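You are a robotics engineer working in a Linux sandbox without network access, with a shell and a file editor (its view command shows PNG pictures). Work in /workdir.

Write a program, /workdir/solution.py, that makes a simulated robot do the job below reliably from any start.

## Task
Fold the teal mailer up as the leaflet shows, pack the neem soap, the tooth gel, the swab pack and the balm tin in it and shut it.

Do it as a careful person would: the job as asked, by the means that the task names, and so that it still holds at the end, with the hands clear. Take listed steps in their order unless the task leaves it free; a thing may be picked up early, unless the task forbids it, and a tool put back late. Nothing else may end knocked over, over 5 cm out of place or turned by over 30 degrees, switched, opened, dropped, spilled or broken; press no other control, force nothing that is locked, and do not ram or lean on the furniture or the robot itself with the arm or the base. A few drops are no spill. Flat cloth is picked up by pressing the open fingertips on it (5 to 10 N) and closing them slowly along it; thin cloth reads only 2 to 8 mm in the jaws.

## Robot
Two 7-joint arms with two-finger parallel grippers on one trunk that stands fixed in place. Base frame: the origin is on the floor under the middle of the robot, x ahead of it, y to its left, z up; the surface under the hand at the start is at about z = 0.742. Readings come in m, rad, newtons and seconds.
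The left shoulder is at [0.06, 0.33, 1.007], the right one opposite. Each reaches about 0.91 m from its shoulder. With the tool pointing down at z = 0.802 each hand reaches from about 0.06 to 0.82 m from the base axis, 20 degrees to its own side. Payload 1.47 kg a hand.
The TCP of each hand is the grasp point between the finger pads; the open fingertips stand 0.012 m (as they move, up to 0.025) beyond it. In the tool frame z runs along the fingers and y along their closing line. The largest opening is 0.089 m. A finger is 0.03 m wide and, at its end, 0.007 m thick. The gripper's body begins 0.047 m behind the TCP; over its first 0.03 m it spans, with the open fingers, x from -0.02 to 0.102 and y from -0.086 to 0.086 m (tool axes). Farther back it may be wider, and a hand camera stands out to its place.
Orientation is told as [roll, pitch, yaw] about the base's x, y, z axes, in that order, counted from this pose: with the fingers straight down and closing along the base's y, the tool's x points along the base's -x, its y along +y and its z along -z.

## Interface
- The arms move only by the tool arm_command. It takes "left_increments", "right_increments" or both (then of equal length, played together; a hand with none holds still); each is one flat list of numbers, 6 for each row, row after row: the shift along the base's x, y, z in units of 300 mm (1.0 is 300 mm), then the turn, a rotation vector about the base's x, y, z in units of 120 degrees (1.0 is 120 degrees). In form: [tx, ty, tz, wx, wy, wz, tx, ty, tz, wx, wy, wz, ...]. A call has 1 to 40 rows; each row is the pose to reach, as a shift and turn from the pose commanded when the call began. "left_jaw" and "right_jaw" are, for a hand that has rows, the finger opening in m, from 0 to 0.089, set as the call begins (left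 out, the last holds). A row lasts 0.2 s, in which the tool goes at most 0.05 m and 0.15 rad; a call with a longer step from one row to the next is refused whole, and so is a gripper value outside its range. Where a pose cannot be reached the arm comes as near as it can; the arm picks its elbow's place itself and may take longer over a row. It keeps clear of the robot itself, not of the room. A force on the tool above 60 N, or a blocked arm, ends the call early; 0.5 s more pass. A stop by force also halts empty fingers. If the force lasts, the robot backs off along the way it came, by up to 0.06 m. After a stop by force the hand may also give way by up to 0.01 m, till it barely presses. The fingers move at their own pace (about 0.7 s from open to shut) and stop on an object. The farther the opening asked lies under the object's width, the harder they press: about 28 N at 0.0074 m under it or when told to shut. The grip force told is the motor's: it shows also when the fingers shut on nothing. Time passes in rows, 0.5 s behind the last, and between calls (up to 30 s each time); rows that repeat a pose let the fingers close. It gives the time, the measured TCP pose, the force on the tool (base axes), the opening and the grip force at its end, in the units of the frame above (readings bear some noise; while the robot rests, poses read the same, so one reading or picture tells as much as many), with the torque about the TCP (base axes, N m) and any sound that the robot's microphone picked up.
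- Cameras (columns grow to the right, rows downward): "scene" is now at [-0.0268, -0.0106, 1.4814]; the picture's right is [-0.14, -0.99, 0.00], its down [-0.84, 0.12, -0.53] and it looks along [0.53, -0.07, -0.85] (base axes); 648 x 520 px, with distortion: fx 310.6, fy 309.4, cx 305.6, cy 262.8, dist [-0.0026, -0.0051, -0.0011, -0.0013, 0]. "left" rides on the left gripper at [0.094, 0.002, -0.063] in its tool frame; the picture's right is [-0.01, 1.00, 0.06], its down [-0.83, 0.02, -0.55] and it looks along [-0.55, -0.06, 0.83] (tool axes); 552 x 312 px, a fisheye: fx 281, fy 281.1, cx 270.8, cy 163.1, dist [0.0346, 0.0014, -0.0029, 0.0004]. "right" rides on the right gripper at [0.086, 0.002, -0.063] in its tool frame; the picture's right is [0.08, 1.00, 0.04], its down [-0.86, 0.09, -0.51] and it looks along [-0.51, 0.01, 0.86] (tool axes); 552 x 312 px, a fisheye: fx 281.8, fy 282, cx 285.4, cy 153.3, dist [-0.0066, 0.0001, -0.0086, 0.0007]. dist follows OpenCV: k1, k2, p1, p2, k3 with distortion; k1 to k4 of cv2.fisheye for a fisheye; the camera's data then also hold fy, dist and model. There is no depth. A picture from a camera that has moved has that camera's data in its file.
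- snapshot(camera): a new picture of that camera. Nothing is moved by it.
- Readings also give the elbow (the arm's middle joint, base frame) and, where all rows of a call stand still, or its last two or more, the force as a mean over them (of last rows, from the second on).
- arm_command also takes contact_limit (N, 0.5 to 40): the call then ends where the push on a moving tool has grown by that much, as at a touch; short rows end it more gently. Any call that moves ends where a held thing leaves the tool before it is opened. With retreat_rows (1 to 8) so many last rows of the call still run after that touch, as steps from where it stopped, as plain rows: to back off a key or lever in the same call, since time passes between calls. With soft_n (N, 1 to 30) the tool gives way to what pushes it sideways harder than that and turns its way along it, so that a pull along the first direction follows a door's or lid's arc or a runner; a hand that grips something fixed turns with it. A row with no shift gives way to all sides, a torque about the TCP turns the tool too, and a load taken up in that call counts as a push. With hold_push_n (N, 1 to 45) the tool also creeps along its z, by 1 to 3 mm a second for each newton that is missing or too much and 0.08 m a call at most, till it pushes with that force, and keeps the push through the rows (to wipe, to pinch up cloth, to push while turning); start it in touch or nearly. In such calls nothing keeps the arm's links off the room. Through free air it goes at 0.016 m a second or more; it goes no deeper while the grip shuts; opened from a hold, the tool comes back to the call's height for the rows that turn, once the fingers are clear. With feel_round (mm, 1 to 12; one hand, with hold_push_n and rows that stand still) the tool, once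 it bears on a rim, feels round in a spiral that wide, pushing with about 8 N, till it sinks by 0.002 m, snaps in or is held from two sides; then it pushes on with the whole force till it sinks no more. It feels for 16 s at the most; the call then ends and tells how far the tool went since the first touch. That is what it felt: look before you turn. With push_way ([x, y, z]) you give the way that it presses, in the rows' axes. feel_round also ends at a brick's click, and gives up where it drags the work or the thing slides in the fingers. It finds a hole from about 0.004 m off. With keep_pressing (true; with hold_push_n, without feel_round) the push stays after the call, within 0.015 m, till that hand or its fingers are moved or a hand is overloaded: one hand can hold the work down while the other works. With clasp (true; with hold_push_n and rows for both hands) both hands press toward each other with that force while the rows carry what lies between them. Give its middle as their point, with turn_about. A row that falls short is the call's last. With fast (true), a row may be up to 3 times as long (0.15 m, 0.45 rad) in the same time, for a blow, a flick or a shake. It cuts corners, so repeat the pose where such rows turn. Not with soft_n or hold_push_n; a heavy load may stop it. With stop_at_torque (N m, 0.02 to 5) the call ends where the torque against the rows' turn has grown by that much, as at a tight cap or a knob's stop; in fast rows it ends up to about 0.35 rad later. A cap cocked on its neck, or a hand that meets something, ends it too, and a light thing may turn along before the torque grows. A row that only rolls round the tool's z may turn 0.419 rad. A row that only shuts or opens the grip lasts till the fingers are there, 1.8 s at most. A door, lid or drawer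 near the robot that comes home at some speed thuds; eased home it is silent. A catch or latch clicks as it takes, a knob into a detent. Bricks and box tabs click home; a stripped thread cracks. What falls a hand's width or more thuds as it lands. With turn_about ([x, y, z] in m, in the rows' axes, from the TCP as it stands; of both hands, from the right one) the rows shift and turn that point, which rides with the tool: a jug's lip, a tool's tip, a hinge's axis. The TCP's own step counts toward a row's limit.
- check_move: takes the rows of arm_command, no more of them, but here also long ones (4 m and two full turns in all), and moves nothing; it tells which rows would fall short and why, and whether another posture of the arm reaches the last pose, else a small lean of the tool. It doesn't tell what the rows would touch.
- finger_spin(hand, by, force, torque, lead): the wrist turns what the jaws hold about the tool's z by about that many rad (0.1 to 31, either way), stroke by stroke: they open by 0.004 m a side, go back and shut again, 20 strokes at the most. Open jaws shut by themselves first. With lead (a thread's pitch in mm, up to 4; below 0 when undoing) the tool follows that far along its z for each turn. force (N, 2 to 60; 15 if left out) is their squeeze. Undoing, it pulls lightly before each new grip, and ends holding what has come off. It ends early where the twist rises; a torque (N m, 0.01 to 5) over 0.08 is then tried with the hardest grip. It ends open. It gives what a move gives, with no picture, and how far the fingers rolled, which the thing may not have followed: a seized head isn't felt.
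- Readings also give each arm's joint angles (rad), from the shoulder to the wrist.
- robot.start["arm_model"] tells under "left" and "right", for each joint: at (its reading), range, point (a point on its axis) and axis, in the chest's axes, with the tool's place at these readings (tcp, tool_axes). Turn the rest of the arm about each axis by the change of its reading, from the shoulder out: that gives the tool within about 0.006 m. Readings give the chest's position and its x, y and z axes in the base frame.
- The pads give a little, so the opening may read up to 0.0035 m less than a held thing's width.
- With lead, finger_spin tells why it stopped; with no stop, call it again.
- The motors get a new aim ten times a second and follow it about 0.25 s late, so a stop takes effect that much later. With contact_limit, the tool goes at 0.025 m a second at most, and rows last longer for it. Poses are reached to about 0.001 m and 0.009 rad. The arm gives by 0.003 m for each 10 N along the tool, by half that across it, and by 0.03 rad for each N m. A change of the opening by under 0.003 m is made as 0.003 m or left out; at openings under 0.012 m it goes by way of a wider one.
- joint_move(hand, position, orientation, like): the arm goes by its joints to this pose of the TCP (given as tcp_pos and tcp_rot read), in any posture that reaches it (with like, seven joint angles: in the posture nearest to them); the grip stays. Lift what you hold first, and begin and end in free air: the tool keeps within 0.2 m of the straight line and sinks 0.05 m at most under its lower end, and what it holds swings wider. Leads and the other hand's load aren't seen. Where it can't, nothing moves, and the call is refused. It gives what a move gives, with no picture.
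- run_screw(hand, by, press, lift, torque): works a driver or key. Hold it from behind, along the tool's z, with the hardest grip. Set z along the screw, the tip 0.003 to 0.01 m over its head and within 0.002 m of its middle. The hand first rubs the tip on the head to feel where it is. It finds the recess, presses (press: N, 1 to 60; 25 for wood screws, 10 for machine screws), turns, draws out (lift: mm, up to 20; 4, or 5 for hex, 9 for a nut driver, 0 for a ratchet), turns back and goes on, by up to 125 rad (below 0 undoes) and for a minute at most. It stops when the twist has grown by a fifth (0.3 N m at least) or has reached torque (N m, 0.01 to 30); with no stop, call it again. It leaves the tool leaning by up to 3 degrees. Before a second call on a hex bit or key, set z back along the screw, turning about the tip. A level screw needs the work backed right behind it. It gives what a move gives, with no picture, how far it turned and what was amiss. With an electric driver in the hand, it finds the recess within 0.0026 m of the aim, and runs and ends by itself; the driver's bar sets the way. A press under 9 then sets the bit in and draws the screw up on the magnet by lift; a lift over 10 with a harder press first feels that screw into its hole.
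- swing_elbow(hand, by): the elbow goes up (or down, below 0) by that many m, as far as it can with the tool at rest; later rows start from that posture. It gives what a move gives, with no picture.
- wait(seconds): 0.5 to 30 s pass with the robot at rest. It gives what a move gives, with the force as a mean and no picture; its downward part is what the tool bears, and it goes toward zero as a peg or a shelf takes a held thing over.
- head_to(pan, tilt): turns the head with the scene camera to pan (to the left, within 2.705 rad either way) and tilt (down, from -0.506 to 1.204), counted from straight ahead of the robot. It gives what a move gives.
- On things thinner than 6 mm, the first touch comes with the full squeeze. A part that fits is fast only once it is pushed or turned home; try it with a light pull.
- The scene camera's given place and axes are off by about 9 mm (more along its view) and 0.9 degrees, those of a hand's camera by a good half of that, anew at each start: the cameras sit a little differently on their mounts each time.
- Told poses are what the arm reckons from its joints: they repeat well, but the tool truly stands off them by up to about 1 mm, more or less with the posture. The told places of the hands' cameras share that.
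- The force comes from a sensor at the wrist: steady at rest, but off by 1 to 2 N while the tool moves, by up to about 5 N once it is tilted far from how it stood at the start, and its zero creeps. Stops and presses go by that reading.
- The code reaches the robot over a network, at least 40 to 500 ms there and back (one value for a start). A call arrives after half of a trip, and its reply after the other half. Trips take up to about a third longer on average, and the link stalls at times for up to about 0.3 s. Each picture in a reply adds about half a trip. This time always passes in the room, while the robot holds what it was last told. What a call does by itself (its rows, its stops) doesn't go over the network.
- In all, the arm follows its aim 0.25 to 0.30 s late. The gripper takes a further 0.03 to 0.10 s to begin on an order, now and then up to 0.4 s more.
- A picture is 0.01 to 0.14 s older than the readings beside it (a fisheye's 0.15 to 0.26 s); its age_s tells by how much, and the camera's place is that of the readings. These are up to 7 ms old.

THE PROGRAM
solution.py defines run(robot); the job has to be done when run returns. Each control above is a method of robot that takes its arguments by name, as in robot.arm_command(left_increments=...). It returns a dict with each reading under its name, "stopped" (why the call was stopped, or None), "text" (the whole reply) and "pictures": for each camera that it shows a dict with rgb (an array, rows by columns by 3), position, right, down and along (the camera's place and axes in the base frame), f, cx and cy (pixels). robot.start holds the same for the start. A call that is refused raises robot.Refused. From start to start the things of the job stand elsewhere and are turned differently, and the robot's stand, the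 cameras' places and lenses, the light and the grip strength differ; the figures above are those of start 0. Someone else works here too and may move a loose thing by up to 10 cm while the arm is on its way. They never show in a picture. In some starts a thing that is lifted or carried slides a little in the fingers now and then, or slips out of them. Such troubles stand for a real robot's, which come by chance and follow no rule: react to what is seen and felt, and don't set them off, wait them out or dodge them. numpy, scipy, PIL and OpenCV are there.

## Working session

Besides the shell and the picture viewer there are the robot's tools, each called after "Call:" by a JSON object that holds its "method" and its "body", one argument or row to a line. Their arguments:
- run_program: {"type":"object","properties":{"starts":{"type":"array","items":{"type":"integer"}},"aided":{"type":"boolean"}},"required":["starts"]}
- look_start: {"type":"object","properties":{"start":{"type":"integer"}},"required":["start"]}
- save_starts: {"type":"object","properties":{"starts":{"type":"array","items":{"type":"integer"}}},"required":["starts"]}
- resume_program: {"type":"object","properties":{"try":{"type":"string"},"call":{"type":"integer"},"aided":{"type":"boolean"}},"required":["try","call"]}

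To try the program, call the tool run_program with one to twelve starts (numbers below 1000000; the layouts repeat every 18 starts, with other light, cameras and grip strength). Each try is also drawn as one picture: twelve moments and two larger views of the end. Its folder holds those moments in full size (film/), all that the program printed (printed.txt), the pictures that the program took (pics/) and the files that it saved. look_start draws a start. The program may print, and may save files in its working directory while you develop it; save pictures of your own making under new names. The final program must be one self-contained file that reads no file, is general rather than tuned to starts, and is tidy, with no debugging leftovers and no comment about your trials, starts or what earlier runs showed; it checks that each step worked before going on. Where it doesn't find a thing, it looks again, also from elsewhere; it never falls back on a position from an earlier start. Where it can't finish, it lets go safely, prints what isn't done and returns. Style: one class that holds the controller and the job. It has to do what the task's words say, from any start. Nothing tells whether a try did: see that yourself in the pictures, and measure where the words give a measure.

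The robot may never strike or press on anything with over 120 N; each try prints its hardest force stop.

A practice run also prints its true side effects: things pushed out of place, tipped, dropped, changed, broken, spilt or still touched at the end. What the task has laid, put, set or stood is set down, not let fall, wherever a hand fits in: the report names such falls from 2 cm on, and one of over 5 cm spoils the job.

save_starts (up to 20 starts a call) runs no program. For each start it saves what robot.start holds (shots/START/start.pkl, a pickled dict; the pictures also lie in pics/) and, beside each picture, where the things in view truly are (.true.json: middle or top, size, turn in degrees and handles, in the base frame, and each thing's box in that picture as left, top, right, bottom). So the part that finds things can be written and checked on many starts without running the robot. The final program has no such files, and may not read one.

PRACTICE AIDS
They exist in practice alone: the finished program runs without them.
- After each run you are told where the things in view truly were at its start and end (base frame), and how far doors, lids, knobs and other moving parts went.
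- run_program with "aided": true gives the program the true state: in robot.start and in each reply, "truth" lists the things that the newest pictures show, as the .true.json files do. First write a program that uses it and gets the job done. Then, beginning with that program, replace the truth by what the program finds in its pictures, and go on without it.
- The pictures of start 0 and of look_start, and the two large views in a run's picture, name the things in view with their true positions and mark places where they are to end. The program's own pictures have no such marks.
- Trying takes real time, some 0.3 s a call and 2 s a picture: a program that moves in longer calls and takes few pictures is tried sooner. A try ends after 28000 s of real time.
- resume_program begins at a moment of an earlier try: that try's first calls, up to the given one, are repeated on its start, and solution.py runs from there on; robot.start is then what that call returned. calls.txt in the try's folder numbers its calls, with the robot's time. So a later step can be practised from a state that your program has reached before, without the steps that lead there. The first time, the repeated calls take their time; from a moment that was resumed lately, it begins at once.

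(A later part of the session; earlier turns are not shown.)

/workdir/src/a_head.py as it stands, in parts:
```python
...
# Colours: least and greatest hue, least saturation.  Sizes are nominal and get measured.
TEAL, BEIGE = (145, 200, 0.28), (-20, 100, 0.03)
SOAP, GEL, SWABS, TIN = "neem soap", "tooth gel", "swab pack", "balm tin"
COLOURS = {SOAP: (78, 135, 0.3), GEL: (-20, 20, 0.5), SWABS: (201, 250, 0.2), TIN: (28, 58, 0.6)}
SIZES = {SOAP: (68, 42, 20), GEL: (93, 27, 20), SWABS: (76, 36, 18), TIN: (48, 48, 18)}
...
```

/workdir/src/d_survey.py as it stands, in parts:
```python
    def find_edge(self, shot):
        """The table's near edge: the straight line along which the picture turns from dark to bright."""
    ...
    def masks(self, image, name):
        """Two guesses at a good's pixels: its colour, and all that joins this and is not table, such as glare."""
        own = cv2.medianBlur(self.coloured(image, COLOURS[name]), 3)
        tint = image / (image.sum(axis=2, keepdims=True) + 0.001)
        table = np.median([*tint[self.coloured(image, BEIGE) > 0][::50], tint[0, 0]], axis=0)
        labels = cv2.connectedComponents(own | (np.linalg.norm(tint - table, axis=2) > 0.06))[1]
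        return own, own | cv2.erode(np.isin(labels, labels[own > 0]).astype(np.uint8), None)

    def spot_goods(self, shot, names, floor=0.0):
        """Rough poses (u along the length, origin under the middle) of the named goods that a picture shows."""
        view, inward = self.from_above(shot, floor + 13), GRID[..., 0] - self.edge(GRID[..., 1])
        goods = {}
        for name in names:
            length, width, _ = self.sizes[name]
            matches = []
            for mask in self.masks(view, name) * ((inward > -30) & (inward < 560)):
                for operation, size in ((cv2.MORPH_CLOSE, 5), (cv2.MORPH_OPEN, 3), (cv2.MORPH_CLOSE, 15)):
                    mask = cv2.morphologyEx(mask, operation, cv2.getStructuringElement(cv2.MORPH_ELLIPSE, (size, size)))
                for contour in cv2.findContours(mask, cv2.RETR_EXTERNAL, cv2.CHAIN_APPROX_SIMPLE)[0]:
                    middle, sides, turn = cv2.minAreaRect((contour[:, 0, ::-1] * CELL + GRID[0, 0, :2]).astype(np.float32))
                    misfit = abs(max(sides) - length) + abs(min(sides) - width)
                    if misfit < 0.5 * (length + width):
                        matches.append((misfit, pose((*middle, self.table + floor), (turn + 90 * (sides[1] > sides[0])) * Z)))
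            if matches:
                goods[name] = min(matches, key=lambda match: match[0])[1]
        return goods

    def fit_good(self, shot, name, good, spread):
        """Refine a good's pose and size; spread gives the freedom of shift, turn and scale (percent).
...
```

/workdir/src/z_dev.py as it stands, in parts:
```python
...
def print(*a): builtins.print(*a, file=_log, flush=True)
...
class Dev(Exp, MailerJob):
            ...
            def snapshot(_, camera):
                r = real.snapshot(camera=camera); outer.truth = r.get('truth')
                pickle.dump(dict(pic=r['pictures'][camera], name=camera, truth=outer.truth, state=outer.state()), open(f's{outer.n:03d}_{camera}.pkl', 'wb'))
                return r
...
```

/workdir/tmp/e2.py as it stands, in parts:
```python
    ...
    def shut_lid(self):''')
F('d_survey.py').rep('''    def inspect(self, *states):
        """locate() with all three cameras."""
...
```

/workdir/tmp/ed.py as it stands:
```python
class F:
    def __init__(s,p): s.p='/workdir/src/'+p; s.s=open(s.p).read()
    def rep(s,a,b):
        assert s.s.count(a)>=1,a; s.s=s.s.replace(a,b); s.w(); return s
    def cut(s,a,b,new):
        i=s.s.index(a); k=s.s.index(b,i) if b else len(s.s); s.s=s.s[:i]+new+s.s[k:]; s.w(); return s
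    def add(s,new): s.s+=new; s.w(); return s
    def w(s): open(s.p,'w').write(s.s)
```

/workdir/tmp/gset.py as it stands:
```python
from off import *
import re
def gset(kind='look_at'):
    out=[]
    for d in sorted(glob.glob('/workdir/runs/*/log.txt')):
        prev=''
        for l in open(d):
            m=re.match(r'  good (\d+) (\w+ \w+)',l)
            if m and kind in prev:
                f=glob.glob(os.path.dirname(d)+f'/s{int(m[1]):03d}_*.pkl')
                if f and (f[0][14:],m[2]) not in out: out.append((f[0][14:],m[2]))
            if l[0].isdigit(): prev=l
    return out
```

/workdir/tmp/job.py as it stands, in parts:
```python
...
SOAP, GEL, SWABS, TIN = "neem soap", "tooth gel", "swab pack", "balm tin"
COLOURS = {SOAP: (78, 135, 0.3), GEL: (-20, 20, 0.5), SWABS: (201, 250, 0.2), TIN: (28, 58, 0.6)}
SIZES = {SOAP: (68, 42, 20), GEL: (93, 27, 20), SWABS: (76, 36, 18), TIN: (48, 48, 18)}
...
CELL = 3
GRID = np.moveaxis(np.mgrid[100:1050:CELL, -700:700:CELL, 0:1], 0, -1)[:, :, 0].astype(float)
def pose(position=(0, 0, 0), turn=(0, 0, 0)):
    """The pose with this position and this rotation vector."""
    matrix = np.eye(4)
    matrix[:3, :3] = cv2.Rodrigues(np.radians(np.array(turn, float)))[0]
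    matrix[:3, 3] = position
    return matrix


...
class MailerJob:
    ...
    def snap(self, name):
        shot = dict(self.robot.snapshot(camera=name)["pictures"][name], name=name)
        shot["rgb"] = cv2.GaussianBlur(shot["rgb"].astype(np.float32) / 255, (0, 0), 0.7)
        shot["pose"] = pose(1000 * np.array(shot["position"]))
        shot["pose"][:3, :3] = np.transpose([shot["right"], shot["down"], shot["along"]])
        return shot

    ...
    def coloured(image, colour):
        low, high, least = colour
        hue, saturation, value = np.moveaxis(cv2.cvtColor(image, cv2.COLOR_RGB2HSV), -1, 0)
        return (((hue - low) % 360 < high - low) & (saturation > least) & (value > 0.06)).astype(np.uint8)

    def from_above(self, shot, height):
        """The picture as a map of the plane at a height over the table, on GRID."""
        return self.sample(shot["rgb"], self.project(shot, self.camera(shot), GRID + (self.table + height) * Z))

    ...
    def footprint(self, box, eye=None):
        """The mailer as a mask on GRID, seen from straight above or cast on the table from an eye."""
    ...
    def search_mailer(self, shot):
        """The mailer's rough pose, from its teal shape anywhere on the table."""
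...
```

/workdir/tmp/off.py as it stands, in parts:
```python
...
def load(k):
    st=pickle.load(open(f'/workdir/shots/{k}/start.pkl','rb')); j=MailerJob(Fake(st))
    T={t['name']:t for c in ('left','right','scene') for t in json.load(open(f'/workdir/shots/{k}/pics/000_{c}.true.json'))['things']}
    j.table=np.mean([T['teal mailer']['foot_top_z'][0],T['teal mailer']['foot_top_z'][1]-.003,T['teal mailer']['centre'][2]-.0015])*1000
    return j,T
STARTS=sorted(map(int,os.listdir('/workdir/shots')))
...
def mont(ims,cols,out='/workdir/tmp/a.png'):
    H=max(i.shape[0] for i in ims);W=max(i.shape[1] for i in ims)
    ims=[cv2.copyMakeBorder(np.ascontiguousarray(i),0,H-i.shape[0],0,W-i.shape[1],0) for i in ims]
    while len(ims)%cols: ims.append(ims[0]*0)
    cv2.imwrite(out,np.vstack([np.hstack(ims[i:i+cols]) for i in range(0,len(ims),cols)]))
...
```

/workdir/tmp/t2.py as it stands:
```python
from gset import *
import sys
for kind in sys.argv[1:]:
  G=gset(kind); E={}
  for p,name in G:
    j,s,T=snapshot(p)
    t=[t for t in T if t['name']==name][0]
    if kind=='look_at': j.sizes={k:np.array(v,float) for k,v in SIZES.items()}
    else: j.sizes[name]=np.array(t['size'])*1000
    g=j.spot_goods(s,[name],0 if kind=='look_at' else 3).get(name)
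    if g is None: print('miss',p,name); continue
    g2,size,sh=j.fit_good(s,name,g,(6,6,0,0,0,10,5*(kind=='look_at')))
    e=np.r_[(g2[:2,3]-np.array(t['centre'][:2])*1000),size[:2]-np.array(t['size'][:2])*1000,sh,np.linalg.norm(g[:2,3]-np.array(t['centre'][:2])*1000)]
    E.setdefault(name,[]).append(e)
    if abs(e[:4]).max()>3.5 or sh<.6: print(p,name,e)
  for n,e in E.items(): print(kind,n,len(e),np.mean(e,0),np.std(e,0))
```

View /workdir/tmp/a.png

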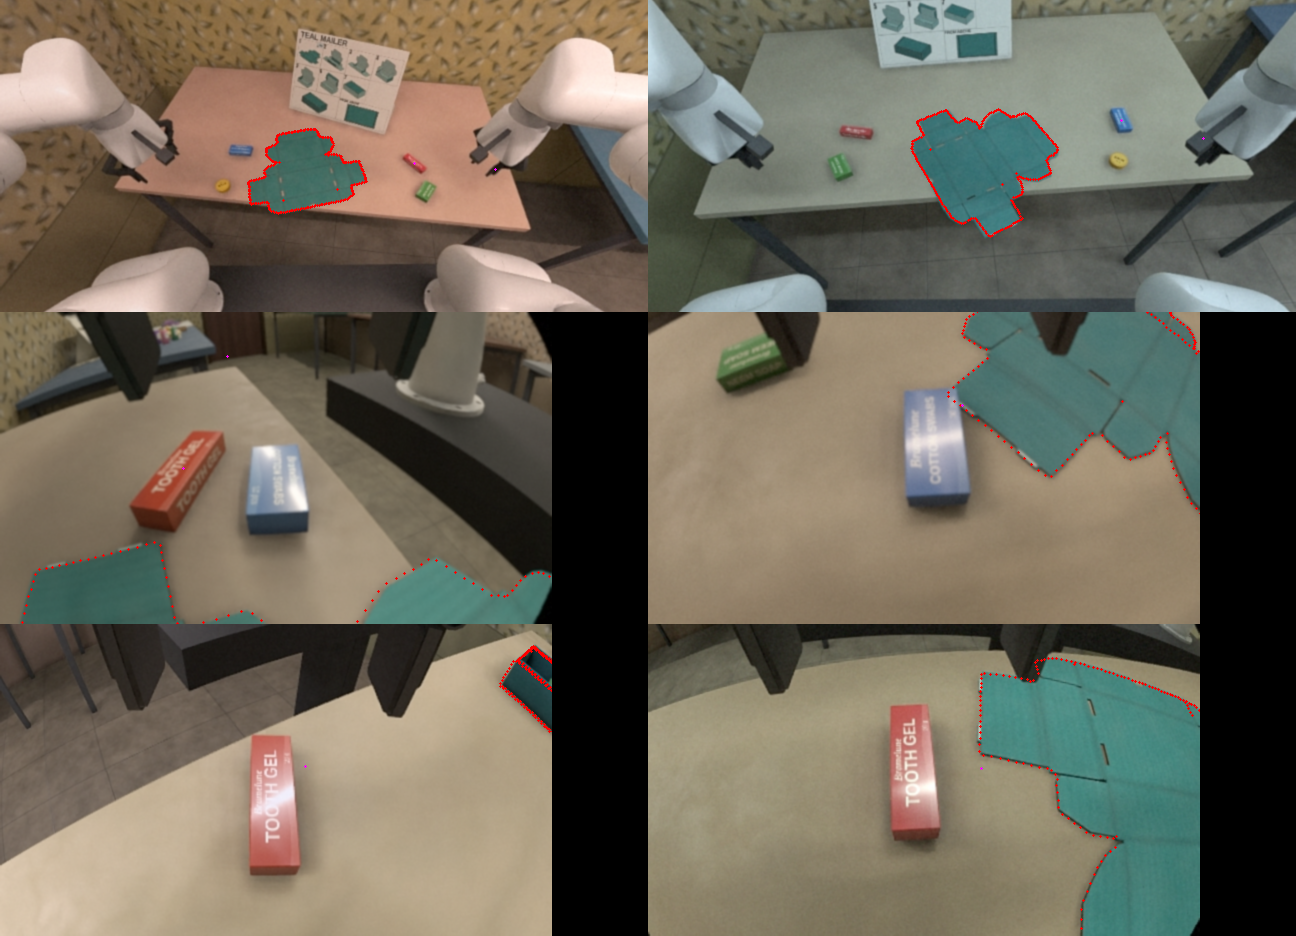

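```bash
cd /workdir/tmp && python3 - <<'E'
from ed import F
f=F('d_survey.py')
f.rep('''            matches = []
            for mask in self.masks(view, name) * ((inward > -30) & (inward < 560)):
''','''            masks, matches = self.masks(view, name) * ((inward > -30) & (inward < 560)), []
            for mask in masks:
''')
f.rep('''                    if misfit < 0.5 * (length + width):
                        matches.append((misfit, pose((*middle, self.table + floor), (turn + 90 * (sides[1] > sides[0])) * Z)))
''','''                    # Grain tints dark parts of the robot too, but only sparsely.
                    colour = np.sum(masks[0] & cv2.fillPoly(0 * mask, [contour], 1)) * CELL ** 2 / (length * width)
                    if misfit < 0.5 * (length + width) and colour > (0.5 if shot["name"] == "scene" else 0.03):
                        matches.append((misfit - 50 * min(colour, 1),
                                        pose((*middle, self.table + floor), (turn + 90 * (sides[1] > sides[0])) * Z)))
''')
E
time OMP_NUM_THREADS=1 python3 t12.py 066 067 069 070; python3 t2.py look_at contents | tail -30
```

```text
scene 3916 miss 56 wrong 0 >12 2 mean 3.3973394587093266
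   070_start119/s036_scene.pkl tooth gel -1 [605. 283.]
   070_start119/s037_scene.pkl balm tin -1 [ 510. -364.]
   070_start119/s059_scene.pkl tooth gel -1 [613. 331.]
   070_start119/s060_scene.pkl balm tin -1 [ 510. -364.]
   070_start119/s090_scene.pkl tooth gel -1 [613. 331.]
   070_start119/s091_scene.pkl balm tin -1 [ 510. -364.]
   070_start119/s101_scene.pkl tooth gel -1 [613. 331.]
   070_start119/s110_scene.pkl balm tin -1 [ 510. -364.]
   070_start119/s120_scene.pkl tooth gel -1 [613. 331.]
   070_start119/s121_scene.pkl balm tin -1 [ 510. -364.]
hand 488 miss 10 wrong 1 >12 14 mean 3.035909484808673
   069_start21/s407_right.pkl tooth gel 28 [ 526. -331.]
   066_start14/s073_right.pkl swab pack -1 [ 545. -289.]
   067_start9/s433_right.pkl tooth gel -1 [ 391. -493.]
   069_start28/s305_right.pkl tooth gel -1 [ 448. -344.]
   070_start116/s041_right.pkl tooth gel -1 [ 451. -266.]
067_start7/s426_left.pkl tooth gel [0.23 4.57 0.   0.   0.81 4.  ]
067_start9/s370_left.pkl neem soap [ -8.1  -23.72  -0.    -0.     0.28  25.42]
069_start17/s481_right.pkl balm tin [ 3.92 -0.46 -0.   -0.    0.88  4.5 ]
069_start17/s510_left.pkl balm tin [18.71  4.18 -0.   -0.    0.19 15.21]
069_start21/s375_right.pkl swab pack [-0.32 -3.82 -0.   -0.    0.92  4.53]
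069_start21/s439_right.pkl swab pack [-0.35 -4.74 -0.   -0.    0.83  4.61]
069_start27/s405_right.pkl swab pack [ 0.04 -3.79 -0.   -0.    0.82  3.54]
069_start27/s439_right.pkl swab pack [-0.4  -4.02 -0.   -0.    0.82  3.  ]
069_start34/s435_left.pkl tooth gel [0.18 4.08 0.   0.   0.85 2.  ]
069_start39/s376_left.pkl neem soap [ 1.43  4.02 -0.   -0.    0.98  4.53]
069_start4/s425_right.pkl balm tin [21.03  6.24 -0.   -0.    0.21 13.76]
069_start4/s456_left.pkl neem soap [ 0.03  4.11 -0.   -0.    0.8   2.24]
069_start9/s357_left.pkl neem soap [ -7.58 -23.88  -0.    -0.     0.24  24.98]
069_start9/s389_left.pkl neem soap [ 1.19  3.94 -0.   -0.    1.    4.61]
070_start109/s419_right.pkl balm tin [ 3.9  -1.64 -0.   -0.    0.77  5.32]
070_start110/s406_left.pkl neem soap [-0.98  4.16 -0.   -0.    0.76  3.54]
070_start110/s431_right.pkl balm tin [ 0.98 -2.99 -0.   -0.    0.6   1.69]
070_start114/s429_left.pkl neem soap [ 0.45  5.14 -0.   -0.    0.76  4.27]
070_start114/s487_left.pkl neem soap [ 0.34  4.83 -0.   -0.    0.77  3.54]
070_start119/s502_left.pkl tooth gel [-0.9   3.75  0.    0.    0.79  2.55]
070_start122/s428_right.pkl swab pack [-0.42 -3.53 -0.   -0.    1.    3.16]
070_start122/s453_left.pkl balm tin [ 3.55 -0.18 -0.   -0.    0.88  1.77]
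070_start21/s387_right.pkl swab pack [ 0.22 -3.51 -0.   -0.    0.95  3.  ]
070_start21/s448_right.pkl swab pack [-0.05 -4.11 -0.   -0.    0.84  3.54]
070_start22/s486_left.pkl tooth gel [0.7  4.26 0.   0.   0.75 2.55]
070_start22/s486_left.pkl balm tin [21.35 -2.11 -0.   -0.    0.17 16.02]
contents swab pack 221 [ 0.52 -1.07  0.    0.    0.96  2.01] [1.08 1.57 0.   0.   0.06 1.07]
contents neem soap 168 [ 0.35  0.98 -0.   -0.    0.95  2.61] [1.46 3.55 0.   0.   0.11 3.12]
contents balm tin 110 [ 2.9  -0.53 -0.   -0.    0.77  4.14] [4.07 1.36 0.   0.   0.15 2.93]
contents tooth gel 55 [ 0.05  1.17 -0.   -0.    0.88  2.1 ] [1.07 1.75 0.   0.   0.05 0.97]
real	1m44.779s
user	3m11.361s
sys	0m13.761s
```

Call:
{"method": "save_starts", "body": {
  "starts": [200,201,202,203,204,205,206,207,208,209,210,211,212,213,214,215,216,217,218,219]
}}

```text
shots/200: start.pkl, pics/000_scene.true.json, pics/000_right.true.json, pics/000_left.true.json
shots/201: start.pkl, pics/000_scene.true.json, pics/000_right.true.json, pics/000_left.true.json
shots/202: start.pkl, pics/000_scene.true.json, pics/000_right.true.json, pics/000_left.true.json
shots/203: start.pkl, pics/000_scene.true.json, pics/000_right.true.json, pics/000_left.true.json
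shots/204: start.pkl, pics/000_scene.true.json, pics/000_right.true.json, pics/000_left.true.json
shots/205: start.pkl, pics/000_scene.true.json, pics/000_right.true.json, pics/000_left.true.json
shots/206: start.pkl, pics/000_scene.true.json, pics/000_right.true.json, pics/000_left.true.json
shots/207: start.pkl, pics/000_scene.true.json, pics/000_right.true.json, pics/000_left.true.json
shots/208: start.pkl, pics/000_scene.true.json, pics/000_right.true.json, pics/000_left.true.json
shots/209: start.pkl, pics/000_scene.true.json, pics/000_right.true.json, pics/000_left.true.json
shots/210: start.pkl, pics/000_scene.true.json, pics/000_right.true.json, pics/000_left.true.json
shots/211: start.pkl, pics/000_scene.true.json, pics/000_right.true.json, pics/000_left.true.json
shots/212: start.pkl, pics/000_scene.true.json, pics/000_right.true.json, pics/000_left.true.json
shots/213: start.pkl, pics/000_scene.true.json, pics/000_right.true.json, pics/000_left.true.json
shots/214: start.pkl, pics/000_scene.true.json, pics/000_right.true.json, pics/000_left.true.json
shots/215: start.pkl, pics/000_scene.true.json, pics/000_right.true.json, pics/000_left.true.json
shots/216: start.pkl, pics/000_scene.true.json, pics/000_right.true.json, pics/000_left.true.json
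shots/217: start.pkl, pics/000_scene.true.json, pics/000_right.true.json, pics/000_left.true.json
shots/218: start.pkl, pics/000_scene.true.json, pics/000_right.true.json, pics/000_left.true.json
shots/219: start.pkl, pics/000_scene.true.json, pics/000_right.true.json, pics/000_left.true.json
```

Call:
{"method": "save_starts", "body": {
  "starts": [220,221,222,223,224,225,226,227,228,229,230,231,232,233,234,235,236,237,238,119]
}}

```text
shots/220: start.pkl, pics/000_scene.true.json, pics/000_right.true.json, pics/000_left.true.json
shots/221: start.pkl, pics/000_scene.true.json, pics/000_right.true.json, pics/000_left.true.json
shots/222: start.pkl, pics/000_scene.true.json, pics/000_right.true.json, pics/000_left.true.json
shots/223: start.pkl, pics/000_scene.true.json, pics/000_right.true.json, pics/000_left.true.json
shots/224: start.pkl, pics/000_scene.true.json, pics/000_right.true.json, pics/000_left.true.json
shots/225: start.pkl, pics/000_scene.true.json, pics/000_right.true.json, pics/000_left.true.json
shots/226: start.pkl, pics/000_scene.true.json, pics/000_right.true.json, pics/000_left.true.json
shots/227: start.pkl, pics/000_scene.true.json, pics/000_right.true.json, pics/000_left.true.json
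shots/228: start.pkl, pics/000_scene.true.json, pics/000_right.true.json, pics/000_left.true.json
shots/229: start.pkl, pics/000_scene.true.json, pics/000_right.true.json, pics/000_left.true.json
shots/230: start.pkl, pics/000_scene.true.json, pics/000_right.true.json, pics/000_left.true.json
shots/231: start.pkl, pics/000_scene.true.json, pics/000_right.true.json, pics/000_left.true.json
shots/232: start.pkl, pics/000_scene.true.json, pics/000_right.true.json, pics/000_left.true.json
shots/233: start.pkl, pics/000_scene.true.json, pics/000_right.true.json, pics/000_left.true.json
shots/234: start.pkl, pics/000_scene.true.json, pics/000_right.true.json, pics/000_left.true.json
shots/235: start.pkl, pics/000_scene.true.json, pics/000_right.true.json, pics/000_left.true.json
shots/236: start.pkl, pics/000_scene.true.json, pics/000_right.true.json, pics/000_left.true.json
shots/237: start.pkl, pics/000_scene.true.json, pics/000_right.true.json, pics/000_left.true.json
shots/238: start.pkl, pics/000_scene.true.json, pics/000_right.true.json, pics/000_left.true.json
shots/119: start.pkl, pics/000_scene.true.json, pics/000_right.true.json, pics/000_left.true.json
```

```bash
cd /workdir/tmp && cat > t14.py <<'E'
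from off import *
def hsv(c): return cv2.cvtColor(np.float32(c)[None,None],cv2.COLOR_RGB2HSV)[0,0]
D=[]
for k in STARTS:
    j,T=load(k)
    for cam in ('scene','left','right'):
        s=j.snap(cam); seen={t['name'] for t in json.load(open(f'/workdir/shots/{k}/pics/000_{cam}.true.json'))['things']}
        M=T['teal mailer']; box=pose((*np.array(M['centre'][:2])*1000,j.table),M['yaw']*Z); fp=j.footprint(box); v0=j.from_above(s,0)
        ring=(cv2.dilate(fp,np.ones((45,45)))>cv2.dilate(fp,np.ones((21,21))))&(v0.sum(2)>0.02)&(GRID[...,0]>box[0,3]-30)
        if ring.sum()<500: continue
        px=v0[ring]; px=px[px.sum(1)>=np.median(px.sum(1))]; table=np.median(px,0); D.append((k,cam,'table',table,table))
        m=(cv2.erode(fp,np.ones((15,15)))>0)&(v0.sum(2)>0.02)
        if m.sum()>1500:
            px=v0[m]; q=(px@[-1,.5,.5])/px.sum(1); D.append((k,cam,'teal',np.median(px[q>=np.percentile(q,40)],0),table))
        v=j.from_above(s,15)
        for n in SIZES:
            if n not in seen: continue
            near=(np.linalg.norm(GRID[...,:2]-np.array(T[n]['centre'][:2])*1000,axis=2)<60)
            lo,hi,sat=COLOURS[n]; b=(v*(np.float32([.375,.343,.282])/table*table.sum())).astype(np.float32)
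            m=near&(j.coloured(b,(lo-5,hi+5,sat*.8))>0)
            if m.sum()*9<0.7*SIZES[n][0]*SIZES[n][1]: continue
            D.append((k,cam,n,np.median(v[m],0),table))
pickle.dump(D,open('cols.pkl','wb'))
for n in ('table','teal',*SIZES):
  for sc in (1,0):
    R=[d for d in D if d[2]==n and (d[1]=='scene')==sc]; o=f'{n:10s}{"scene" if sc else "hand ":6s}{len(R):4d}'
    for wb in (0,1):
        H=np.array([hsv(d[3]*(np.array([.375,.343,.282])/d[4]*d[4].sum())**wb) for d in R]); H[:,0]=(H[:,0]+60)%360-60
        o+=f' | h{np.percentile(H[:,0],[0,5,50,95,100]).round().astype(int)} s{np.percentile(100*H[:,1],[0,5,50,95,100]).round().astype(int)}'
    print(o,'v',np.percentile(H[:,2],[0,50,100]))
E
python3 t14.py
```

```text
table     scene   78 | h[ 11  20  37  54 108] s[10 18 32 45 49] | h[39 39 39 39 39] s[25 25 25 25 25] v [0.36 0.48 0.69]
table     hand   156 | h[13 23 39 60 75] s[14 21 31 42 53] | h[39 39 39 39 39] s[25 25 25 25 25] v [0.38 0.54 0.74]
teal      scene   78 | h[158 164 174 189 193] s[41 44 52 59 62] | h[154 165 182 197 201] s[45 48 55 62 63] v [0.27 0.37 0.54]
teal      hand   155 | h[156 164 174 185 194] s[40 44 51 59 63] | h[164 167 181 196 202] s[44 47 54 61 65] v [0.27 0.43 0.6 ]
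neem soap scene   75 | h[ 83  84  97 108 122] s[32 36 44 52 55] | h[ 88  98 104 114 116] s[31 32 42 49 52] v [0.22 0.38 0.55]
neem soap hand   118 | h[ 86  91 100 109 116] s[35 39 48 55 58] | h[ 94 100 106 115 121] s[30 35 44 52 53] v [0.27 0.41 0.61]
tooth gel scene   76 | h[ 1  3  9 15 18] s[47 55 63 70 72] | h[-3  0  7 14 15] s[48 52 59 66 68] v [0.33 0.48 0.75]
tooth gel hand   136 | h[-4  1  9 15 18] s[49 55 64 71 75] | h[-6 -1  6 13 18] s[49 53 62 67 69] v [0.29 0.54 0.86]
swab pack scene   77 | h[204 207 215 222 226] s[31 34 45 53 64] | h[202 208 216 223 226] s[36 42 51 57 61] v [0.27 0.48 0.66]
swab pack hand   129 | h[202 207 214 222 230] s[34 39 47 57 61] | h[206 210 217 224 227] s[42 45 53 59 63] v [0.32 0.58 0.81]
balm tin  scene   78 | h[34 36 42 47 51] s[55 63 71 80 81] | h[34 38 44 48 52] s[57 62 67 76 81] v [0.37 0.55 0.87]
balm tin  hand   124 | h[34 37 42 49 54] s[62 64 72 79 87] | h[34 39 44 49 51] s[61 63 69 77 83] v [0.38 0.62 0.93]
```

```bash
cd /workdir/tmp && cat gset.py && cp ../src/d_survey.py d_survey.old && cp ../src/a_head.py a_head.old && cat > t15.py <<'E'
from gset import *
from multiprocessing import Pool
cv2.setNumThreads(1)
def one(a):
    kind,p,name=a
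    j,s,T=snapshot(p); t=[t for t in T if t['name']==name][0]
    if kind=='look_at': j.sizes={k:np.array(v,float) for k,v in SIZES.items()}
    else: j.sizes[name]=np.array(t['size'])*1000
    if kind=='check_hold':
        if t['centre'][2]*1000<j.table+25: return None
        g=pose(np.array(t['centre'])*1000-j.sizes[name]*Z/2+(1,1,0),t['yaw']*Z); sp=(3,3,3,5,5,2,0)
    else: g=j.spot_goods(s,[name],0 if kind=='look_at' else 3).get(name); sp=(6,6,0,0,0,10,5*(kind=='look_at'))
    if g is None: return name,p,None
    g2,size,sh=j.fit_good(s,name,g,sp)
    return name,p,(np.linalg.norm(g2[:2,3]-np.array(t['centre'][:2])*1000),size[0]-t['size'][0]*1000,sh)
if __name__=='__main__':
  for kind in sys.argv[1:]:
    R=[r for r in Pool().map(one,[(kind,*g) for g in gset(kind)],10) if r]
    for n in SIZES:
        e=np.array([r[2] for r in R if r[0]==n and r[2]]); ok=e[:,2]>0.55
        print(f'{kind:10s}{n} n={len(e)} miss={sum(r[0]==n and not r[2] for r in R)} low={np.sum(~ok)} vlow={np.sum(e[:,2]<.35)} err {e[ok,0].mean():.1f} max {e[ok,0].max():.1f} >10:{np.sum(e[:,0]>10)} size {e[ok,1].mean():.1f}±{e[ok,1].std():.1f} [{e[ok,1].min():.1f},{e[ok,1].max():.1f}] share {e[:,2].mean():.2f}')
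E
time OMP_NUM_THREADS=1 python3 t15.py look_at contents check_hold
```

```text
from off import *
import re
def gset(kind='look_at'):
    out=[]
    for d in sorted(glob.glob('/workdir/runs/*/log.txt')):
        prev=''
        for l in open(d):
            m=re.match(r'  good (\d+) (\w+ \w+)',l)
            if m and kind in prev:
                f=glob.glob(os.path.dirname(d)+f'/s{int(m[1]):03d}_*.pkl')
                if f and (f[0][14:],m[2]) not in out: out.append((f[0][14:],m[2]))
            if l[0].isdigit(): prev=l
    return out
look_at   neem soap n=106 miss=0 low=5 vlow=2 err 1.5 max 3.3 >10:2 size 1.0±0.9 [-1.3,2.9] share 0.93
look_at   tooth gel n=149 miss=0 low=3 vlow=0 err 2.1 max 28.1 >10:10 size -0.9±2.0 [-5.4,12.5] share 0.96
look_at   swab pack n=107 miss=0 low=1 vlow=1 err 1.7 max 5.6 >10:1 size -0.1±1.2 [-3.0,2.7] share 0.96
look_at   balm tin n=113 miss=0 low=1 vlow=1 err 1.3 max 2.8 >10:1 size -0.5±0.8 [-2.4,1.0] share 0.86
contents  neem soap n=168 miss=0 low=3 vlow=3 err 2.0 max 5.2 >10:3 size -0.0±0.0 [-0.0,0.0] share 0.95
contents  tooth gel n=55 miss=0 low=0 vlow=0 err 2.0 max 5.6 >10:0 size -0.0±0.0 [-0.0,0.0] share 0.88
contents  swab pack n=221 miss=0 low=0 vlow=0 err 1.9 max 6.1 >10:0 size 0.0±0.0 [-0.0,0.0] share 0.96
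contents  balm tin n=110 miss=0 low=6 vlow=5 err 2.6 max 6.1 >10:5 size -0.0±0.0 [-0.0,0.0] share 0.77Traceback (most recent call last):
  File "/workdir/tmp/t15.py", line 20, in <module>
    e=np.array([r[2] for r in R if r[0]==n and r[2]]); ok=e[:,2]>0.55
                                                          ~^^^^^
IndexError: too many indices for array: array is 1-dimensional, but 2 were indexed

real	0m31.734s
user	0m53.747s
sys	0m7.678s
```

```bash
cd /workdir/tmp && sed -i "s/'check_hold'/'stow'/" t15.py && OMP_NUM_THREADS=1 python3 t15.py stow && python3 - <<'E'
from ed import F
F('d_survey.py').cut('''        own = cv2.medianBlur(self.coloured(image, COLOURS[name]), 3)''','''        labels =''','''        tint = image / (image.sum(axis=2, keepdims=True) + 0.001)
        beige = np.array([*image[self.coloured(image, BEIGE) > 0][::50], TABLE_TINT])
        table = np.median(beige[beige.sum(axis=1) >= np.median(beige.sum(axis=1))], axis=0)
        table /= table.sum()
        # Balanced on the table, warm colours keep clear of it; blue is told from the teal better as it is.
        own = cv2.medianBlur(self.coloured(image if name == SWABS else image * TABLE_TINT / table, COLOURS[name]), 3)
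''')
F('a_head.py').rep('''(-20, 100, 0.03)
''','''(-20, 125, 0.03)
TABLE_TINT = np.float32([0.375, 0.343, 0.282])
''').rep('SOAP: (78, 135, 0.3), GEL: (-20, 20, 0.5), SWABS: (201, 250, 0.2), TIN: (28, 58, 0.6)','SOAP: (75, 138, 0.24), GEL: (-25, 23, 0.4), SWABS: (201, 250, 0.2), TIN: (28, 60, 0.5)')
E
OMP_NUM_THREADS=1 python3 t15.py look_at contents stow;  OMP_NUM_THREADS=1 python3 t12.py 066 067 069 070
```

```text
stow      neem soap n=56 miss=0 low=0 vlow=0 err 2.2 max 5.3 >10:0 size 0.0±0.0 [-0.0,0.0] share 0.87
stow      tooth gel n=55 miss=0 low=1 vlow=0 err 1.8 max 4.5 >10:0 size 0.0±0.0 [-0.0,0.0] share 0.73
stow      swab pack n=57 miss=0 low=0 vlow=0 err 2.4 max 6.3 >10:0 size 0.0±0.0 [-0.0,0.0] share 0.87
stow      balm tin n=56 miss=0 low=6 vlow=0 err 2.1 max 3.6 >10:0 size -0.0±0.0 [-0.0,0.0] share 0.66
look_at   neem soap n=106 miss=0 low=4 vlow=2 err 1.5 max 3.4 >10:4 size 1.3±0.8 [-0.5,3.0] share 0.93
look_at   tooth gel n=149 miss=0 low=1 vlow=0 err 1.7 max 16.9 >10:5 size -0.5±2.2 [-4.9,12.4] share 0.97
look_at   swab pack n=107 miss=0 low=1 vlow=1 err 1.7 max 5.6 >10:1 size -0.1±1.3 [-3.0,2.7] share 0.96
look_at   balm tin n=113 miss=0 low=1 vlow=1 err 1.3 max 2.8 >10:1 size 0.0±0.8 [-1.9,1.5] share 0.86
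contents  neem soap n=168 miss=0 low=3 vlow=3 err 2.1 max 5.2 >10:3 size -0.0±0.0 [-0.0,0.0] share 0.94
contents  tooth gel n=55 miss=0 low=0 vlow=0 err 1.8 max 5.0 >10:0 size -0.0±0.0 [-0.0,0.0] share 0.91
contents  swab pack n=221 miss=0 low=0 vlow=0 err 1.9 max 6.1 >10:0 size 0.0±0.0 [-0.0,0.0] share 0.96
contents  balm tin n=110 miss=0 low=1 vlow=0 err 2.0 max 5.4 >10:0 size -0.0±0.0 [-0.0,0.0] share 0.79
stow      neem soap n=56 miss=0 low=0 vlow=0 err 2.5 max 5.2 >10:0 size 0.0±0.0 [-0.0,0.0] share 0.81
stow      tooth gel n=55 miss=0 low=3 vlow=0 err 2.4 max 5.8 >10:0 size 0.0±0.0 [-0.0,0.0] share 0.66
stow      swab pack n=57 miss=0 low=0 vlow=0 err 2.4 max 6.3 >10:0 size 0.0±0.0 [-0.0,0.0] share 0.87
stow      balm tin n=56 miss=0 low=12 vlow=0 err 1.7 max 3.1 >10:0 size -0.0±0.0 [-0.0,0.0] share 0.63
scene 3916 miss 0 wrong 0 >12 1 mean 3.345522503956055
hand 488 miss 9 wrong 1 >12 11 mean 2.8376059714384128
   070_start116/s041_right.pkl tooth gel 32 [ 451. -266.]
   066_start14/s073_right.pkl swab pack -1 [ 545. -289.]
   067_start9/s433_right.pkl tooth gel -1 [ 391. -493.]
   069_start28/s305_right.pkl tooth gel -1 [ 448. -344.]
```

```bash
cd /workdir/tmp && python3 - <<'E'
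from ed import F
F('d_survey.py').cut('''        tint = image / (image''','''        return own, own |''','''        beige = np.array([*image[self.coloured(image, BEIGE) > 0][::50], TABLE_TINT])
        table = np.median(beige[beige.sum(axis=1) >= np.median(beige.sum(axis=1))], axis=0)
        light = image.sum(axis=2, keepdims=True) / table.sum() + 0.001
        # Balanced on the table, warm colours keep clear of it; blue is told from the teal better as it is.
        balanced = image if name == SWABS else image * TABLE_TINT / table
        own = cv2.medianBlur(self.coloured(balanced * (light > 0.22), COLOURS[name]), 3)
        labels = cv2.connectedComponents(own | (np.linalg.norm(image / light - table, axis=2) > 0.06 * table.sum()))[1]
''')
E
sed -n 1,14p ../src/d_survey.py; OMP_NUM_THREADS=1 python3 t15.py look_at contents stow
cat > t16.py <<'E'
from off import *
from multiprocessing import Pool
cv2.setNumThreads(1)
def one(k):
    j,T=load(k); s=j.snap('scene'); j.edge=j.find_edge(s); g=j.spot_goods(s,list(SIZES)); M=T['teal mailer']
    b=j.search_mailer(s); o=[]
    e=np.linalg.norm(b[:2,3]-np.array(M['centre'][:2])*1000)
    if e>45: o.append(('mailer',round(e)))
    for n in SIZES:
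        if n in T:
            e=-1 if n not in g else np.linalg.norm(g[n][:2,3]-np.array(T[n]['centre'][:2])*1000)
            if not 0<e<50: o.append((n,round(e)))
    return k,o,round(j.edge(0))
if __name__=='__main__':
    R=sorted(Pool().map(one,STARTS),key=lambda r:r[0]%18)
    for l in range(18): print(l,[r[2] for r in R if r[0]%18==l],[r[:2] for r in R if r[0]%18==l and r[1]])
E
OMP_NUM_THREADS=1 python3 t16.py
```

```text
    def find_edge(self, shot):
        """The table's near edge: the straight line along which the picture turns from dark to bright."""
        bright = self.from_above(shot, 0).sum(axis=2)
        x, y = np.meshgrid(np.arange(190.0, 600.0), np.arange(-400.0, 400.0, 8), indexing="ij")
        lines = []
        for slope in np.arange(-0.45, 0.45, 0.01):
            cells = (np.stack([y, x + slope * y], -1) - GRID[0, 0, 1::-1]) / CELL
            strips = self.sample(bright, cells)
            rise = np.median(strips[6:] - strips[:-6], axis=1)
            lines.append((rise.max(), slope, rise))
        strongest, slope, rise = max(lines, key=lambda line: line[0])
        if strongest < 0.03:
            raise RuntimeError("the table's edge was not found")
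        # The table's side shows as a second step just short of the top's own edge.
look_at   neem soap n=106 miss=0 low=0 vlow=0 err 1.7 max 5.7 >10:0 size 1.5±1.1 [-1.4,5.4] share 0.95
look_at   tooth gel n=149 miss=0 low=1 vlow=0 err 1.7 max 16.9 >10:5 size -0.6±2.2 [-4.9,12.4] share 0.97
look_at   swab pack n=107 miss=0 low=1 vlow=1 err 1.7 max 5.6 >10:1 size 0.0±1.4 [-3.0,4.4] share 0.97
look_at   balm tin n=113 miss=0 low=1 vlow=1 err 1.3 max 2.8 >10:1 size 0.0±0.8 [-1.9,1.5] share 0.86
contents  neem soap n=168 miss=0 low=3 vlow=3 err 2.1 max 5.2 >10:3 size -0.0±0.0 [-0.0,0.0] share 0.94
contents  tooth gel n=55 miss=0 low=0 vlow=0 err 1.5 max 3.8 >10:0 size -0.0±0.0 [-0.0,0.0] share 0.95
contents  swab pack n=221 miss=0 low=0 vlow=0 err 1.9 max 6.0 >10:0 size 0.0±0.0 [-0.0,0.0] share 0.96
contents  balm tin n=110 miss=0 low=0 vlow=0 err 2.0 max 5.3 >10:0 size -0.0±0.0 [-0.0,0.0] share 0.83
stow      neem soap n=56 miss=0 low=0 vlow=0 err 1.5 max 4.5 >10:0 size 0.0±0.0 [-0.0,0.0] share 0.91
stow      tooth gel n=55 miss=0 low=0 vlow=0 err 2.0 max 4.6 >10:0 size 0.0±0.0 [-0.0,0.0] share 0.73
stow      swab pack n=57 miss=0 low=1 vlow=0 err 2.2 max 7.5 >10:0 size -0.0±0.0 [-0.0,0.0] share 0.82
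stow      balm tin n=56 miss=0 low=5 vlow=0 err 2.0 max 3.3 >10:0 size -0.0±0.0 [-0.0,0.0] share 0.75
0 [335, 319, 345, 329, 342, 342, 311] []
1 [412, 388, 383, 384, 370] []
2 [386, 396, 390, 402] []
3 [368, 334, 350, 349] []
4 [363, 361, 366, 338] []
5 [330, 335, 327, 331, 338] []
6 [294, 295, 309, 303, 295] []
7 [411, 408, 393, 414, 394] []
8 [278, 270, 300] []
9 [336, 314, 346] []
10 [371, 363, 346] [(208, [('neem soap', -1)])]
11 [404, 410, 399, 437, 409, 415] [(47, [('tooth gel', -1), ('swab pack', -1)])]
12 [353, 356, 347] [(12, [('tooth gel', -1)])]
13 [307, 295, 290, 305] []
14 [245, 255, 234, 252, 241] []
15 [321, 304, 321, 317] []
16 [375, 378, 382] []
17 [329, 325, 342, 317, 326] [(35, [('neem soap', -1)])]
```

```bash
cd /workdir/tmp && python3 - <<'E'
from t15 import *
ims=[]
for g in gset('look_at'):
    if g[1] in (GEL,SOAP,SWABS):
        r=one(('look_at',*g))
        if r[2][0]>10 and r[2][2]>.5 or r[2][1]>4:
            print(r[:2],np.array(r[2])); j,s,T=snapshot(g[0]); m=j.masks(s['rgb'],g[1]); im=(s['rgb'][...,::-1]*255).astype(np.uint8).copy()
            for k,c in ((1,(255,0,255)),(0,(0,255,255))): cv2.drawContours(im,cv2.findContours(m[k],cv2.RETR_LIST,cv2.CHAIN_APPROX_NONE)[0],-1,c,1)
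            ims.append(im[::-1,::-1][:,130:430])
for k in (208,47,12,35):
    j,T=load(k); ims.append(cv2.resize((j.snap('scene')['rgb'][60:420,100:550,::-1]*255).astype(np.uint8),(300,240)))
mont(ims,5)
E
```

```text
('neem soap', '055_start14/s348_right.pkl') [5.27 5.43 0.94]
('neem soap', '056_start14/s348_right.pkl') [5.02 5.22 0.95]
('tooth gel', '059_start3/s364_right.pkl') [13.52  3.84  0.6 ]
('tooth gel', '061_start3/s393_right.pkl') [16.89 -1.96  0.63]
('neem soap', '066_start0/s368_right.pkl') [4.61 5.24 0.92]
('neem soap', '066_start14/s383_right.pkl') [5.73 5.18 0.96]
('tooth gel', '066_start3/s413_right.pkl') [13.62  5.55  0.59]
('tooth gel', '067_start7/s041_left.pkl') [3.68 5.23 0.84]
('tooth gel', '069_start21/s407_right.pkl') [2.32 5.02 0.73]
('swab pack', '070_start109/s292_right.pkl') [2.77 4.39 0.94]
('tooth gel', '070_start115/s057_left.pkl') [3.71 6.62 0.8 ]
('tooth gel', '070_start115/s406_left.pkl') [3.32 6.5  0.82]
('tooth gel', '070_start21/s083_right.pkl') [10.   12.35  0.95]
('tooth gel', '070_start21/s420_right.pkl') [19.67  5.36  0.53]
```

View /workdir/tmp/a.png

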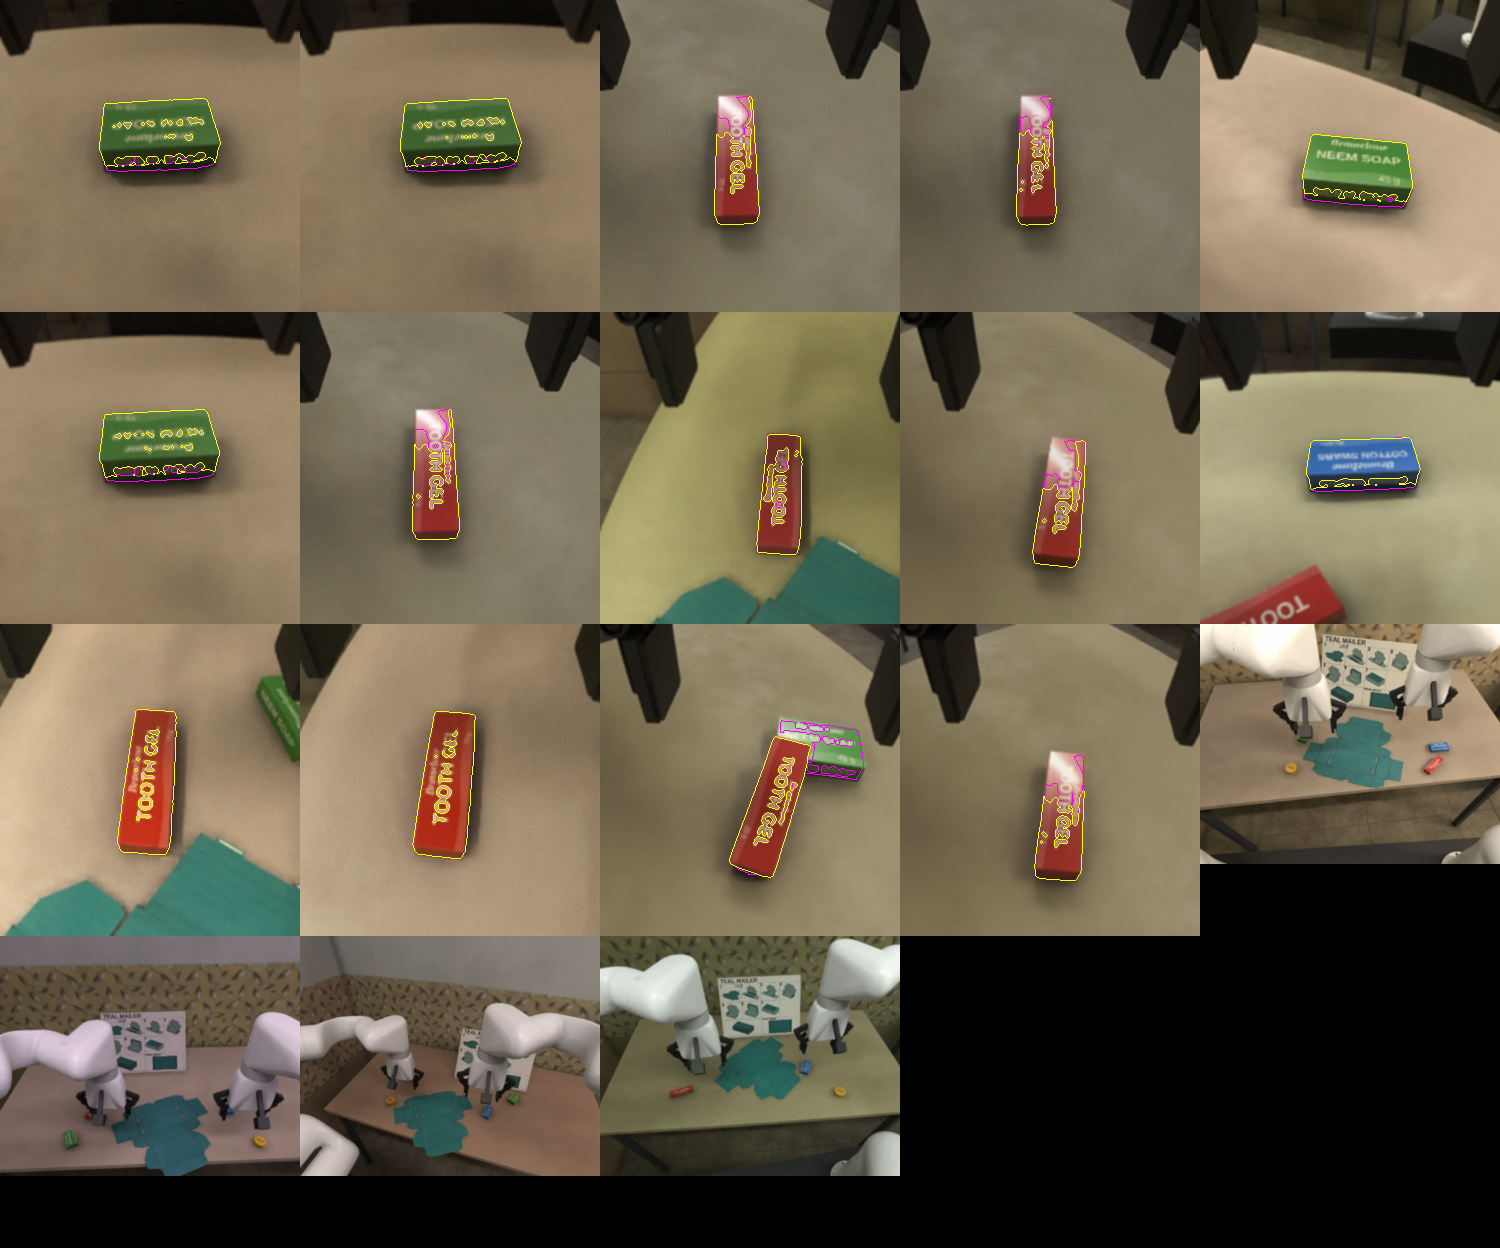

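```bash
cd /workdir/tmp && for t in 0.12 0.15; do sed -i -E "s/light > 0\.[0-9]+/light > $t/" ../src/d_survey.py; echo $t; OMP_NUM_THREADS=1 python3 t15.py look_at stow; done; cd ..; G=1 ./lx 070_start21 38 100 120 | grep -vE "squeeze|joint"; python3 - <<'E'
import pickle,glob
for f in sorted(glob.glob('/workdir/runs/070_start21/s0[3-9]*scene.pkl')):
    print(f[-14:],[(t['name'][:4],t['centre'],t['tilt']) for t in pickle.load(open(f,'rb'))['truth'] if t['name'] in('tooth gel','neem soap')])
E
```

```text
0.12
look_at   neem soap n=106 miss=0 low=4 vlow=2 err 1.5 max 3.4 >10:4 size 1.3±0.8 [-0.5,3.0] share 0.93
look_at   tooth gel n=149 miss=0 low=1 vlow=0 err 1.7 max 16.9 >10:5 size -0.5±2.2 [-4.9,12.4] share 0.97
look_at   swab pack n=107 miss=0 low=1 vlow=1 err 1.7 max 5.6 >10:1 size -0.1±1.3 [-3.0,2.7] share 0.96
look_at   balm tin n=113 miss=0 low=1 vlow=1 err 1.3 max 2.8 >10:1 size 0.0±0.8 [-1.9,1.5] share 0.86
stow      neem soap n=56 miss=0 low=0 vlow=0 err 1.7 max 4.0 >10:0 size 0.0±0.0 [-0.0,0.0] share 0.86
stow      tooth gel n=55 miss=0 low=2 vlow=0 err 2.3 max 4.6 >10:0 size 0.0±0.0 [-0.0,0.0] share 0.67
stow      swab pack n=57 miss=0 low=0 vlow=0 err 2.2 max 7.7 >10:0 size 0.0±0.0 [-0.0,0.0] share 0.86
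stow      balm tin n=56 miss=0 low=11 vlow=0 err 1.8 max 3.2 >10:0 size -0.0±0.0 [-0.0,0.0] share 0.64
0.15
look_at   neem soap n=106 miss=0 low=4 vlow=2 err 1.5 max 3.4 >10:4 size 1.3±0.8 [-0.5,3.0] share 0.93
look_at   tooth gel n=149 miss=0 low=1 vlow=0 err 1.7 max 16.9 >10:5 size -0.5±2.2 [-4.9,12.4] share 0.97
look_at   swab pack n=107 miss=0 low=1 vlow=1 err 1.7 max 5.6 >10:1 size -0.1±1.3 [-3.0,2.7] share 0.96
look_at   balm tin n=113 miss=0 low=1 vlow=1 err 1.3 max 2.8 >10:1 size 0.0±0.8 [-1.9,1.5] share 0.86
stow      neem soap n=56 miss=0 low=0 vlow=0 err 1.7 max 4.0 >10:0 size 0.0±0.0 [-0.0,0.0] share 0.86
stow      tooth gel n=55 miss=0 low=0 vlow=0 err 2.2 max 4.6 >10:0 size 0.0±0.0 [-0.0,0.0] share 0.68
stow      swab pack n=57 miss=0 low=0 vlow=0 err 2.2 max 8.1 >10:0 size -0.0±0.0 [-0.0,0.0] share 0.83
stow      balm tin n=56 miss=0 low=11 vlow=0 err 1.8 max 2.9 >10:0 size -0.0±0.0 [-0.0,0.0] share 0.65
40 look_at R[265,-122,95]w89 
  good 41 tooth gel err [-0.6 -0.3  0] -0.8 t0 size err [-1.2 -0.5  0. ] share 0.99
42 pick R[264,-123,34]w40 
43 pick R[264,-123,9]w40 
53 pick R[264,-123,38]w26g2 
54 park R[392,-13,38]w26g2 
55 park R[392,-13,9]F[0,0,4]w26g3 
56 release R[392,-13,8]w38 
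57 park R[392,-14,98]w38 
62 look_at L[-221,186,94]w88 
  good 63 swab pack err [0.3 0.9 0] -0.5 t0 size err [-2.7 -1.5  0. ] share 1.00
64 pick L[-219,189,33]w52 
65 pick L[-220,188,7]w52 
73 pick L[-220,187,36]w39g1 
74 park L[-234,191,36]w39g2 
75 park L[-235,191,5]w39g2 
76 release L[-235,191,7]w50 
77 park L[-235,191,98]w50 
82 look_at R[398,-7,95]w88 
  good 83 tooth gel err [-7.3 -7.2 -8] 0.8 t13 size err [12.1  3.4  0. ] share 0.92
84 pick R[396,-21,34]w44 
85 pick R[396,-21,9]w44 
s033_scene.pkl [('neem', [0.404, -0.347, 0.742], 0), ('toot', [0.389, -0.229, 0.743], 0)]
s036_scene.pkl [('neem', [0.404, -0.347, 0.742], 0), ('toot', [0.389, -0.229, 0.743], 0)]
s037_scene.pkl [('neem', [0.404, -0.347, 0.742], 0), ('toot', [0.389, -0.229, 0.743], 0)]
s038_scene.pkl [('neem', [0.404, -0.347, 0.742], 0), ('toot', [0.389, -0.229, 0.743], 0)]
s059_scene.pkl [('neem', [0.458, -0.359, 0.742], 0), ('toot', [0.524, -0.33, 0.752], 13)]
s060_scene.pkl [('neem', [0.458, -0.359, 0.742], 0), ('toot', [0.524, -0.33, 0.752], 13)]
s079_scene.pkl [('neem', [0.458, -0.359, 0.742], 0), ('toot', [0.524, -0.33, 0.752], 13)]
s080_scene.pkl [('neem', [0.458, -0.359, 0.742], 0), ('toot', [0.524, -0.33, 0.752], 13)]
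```

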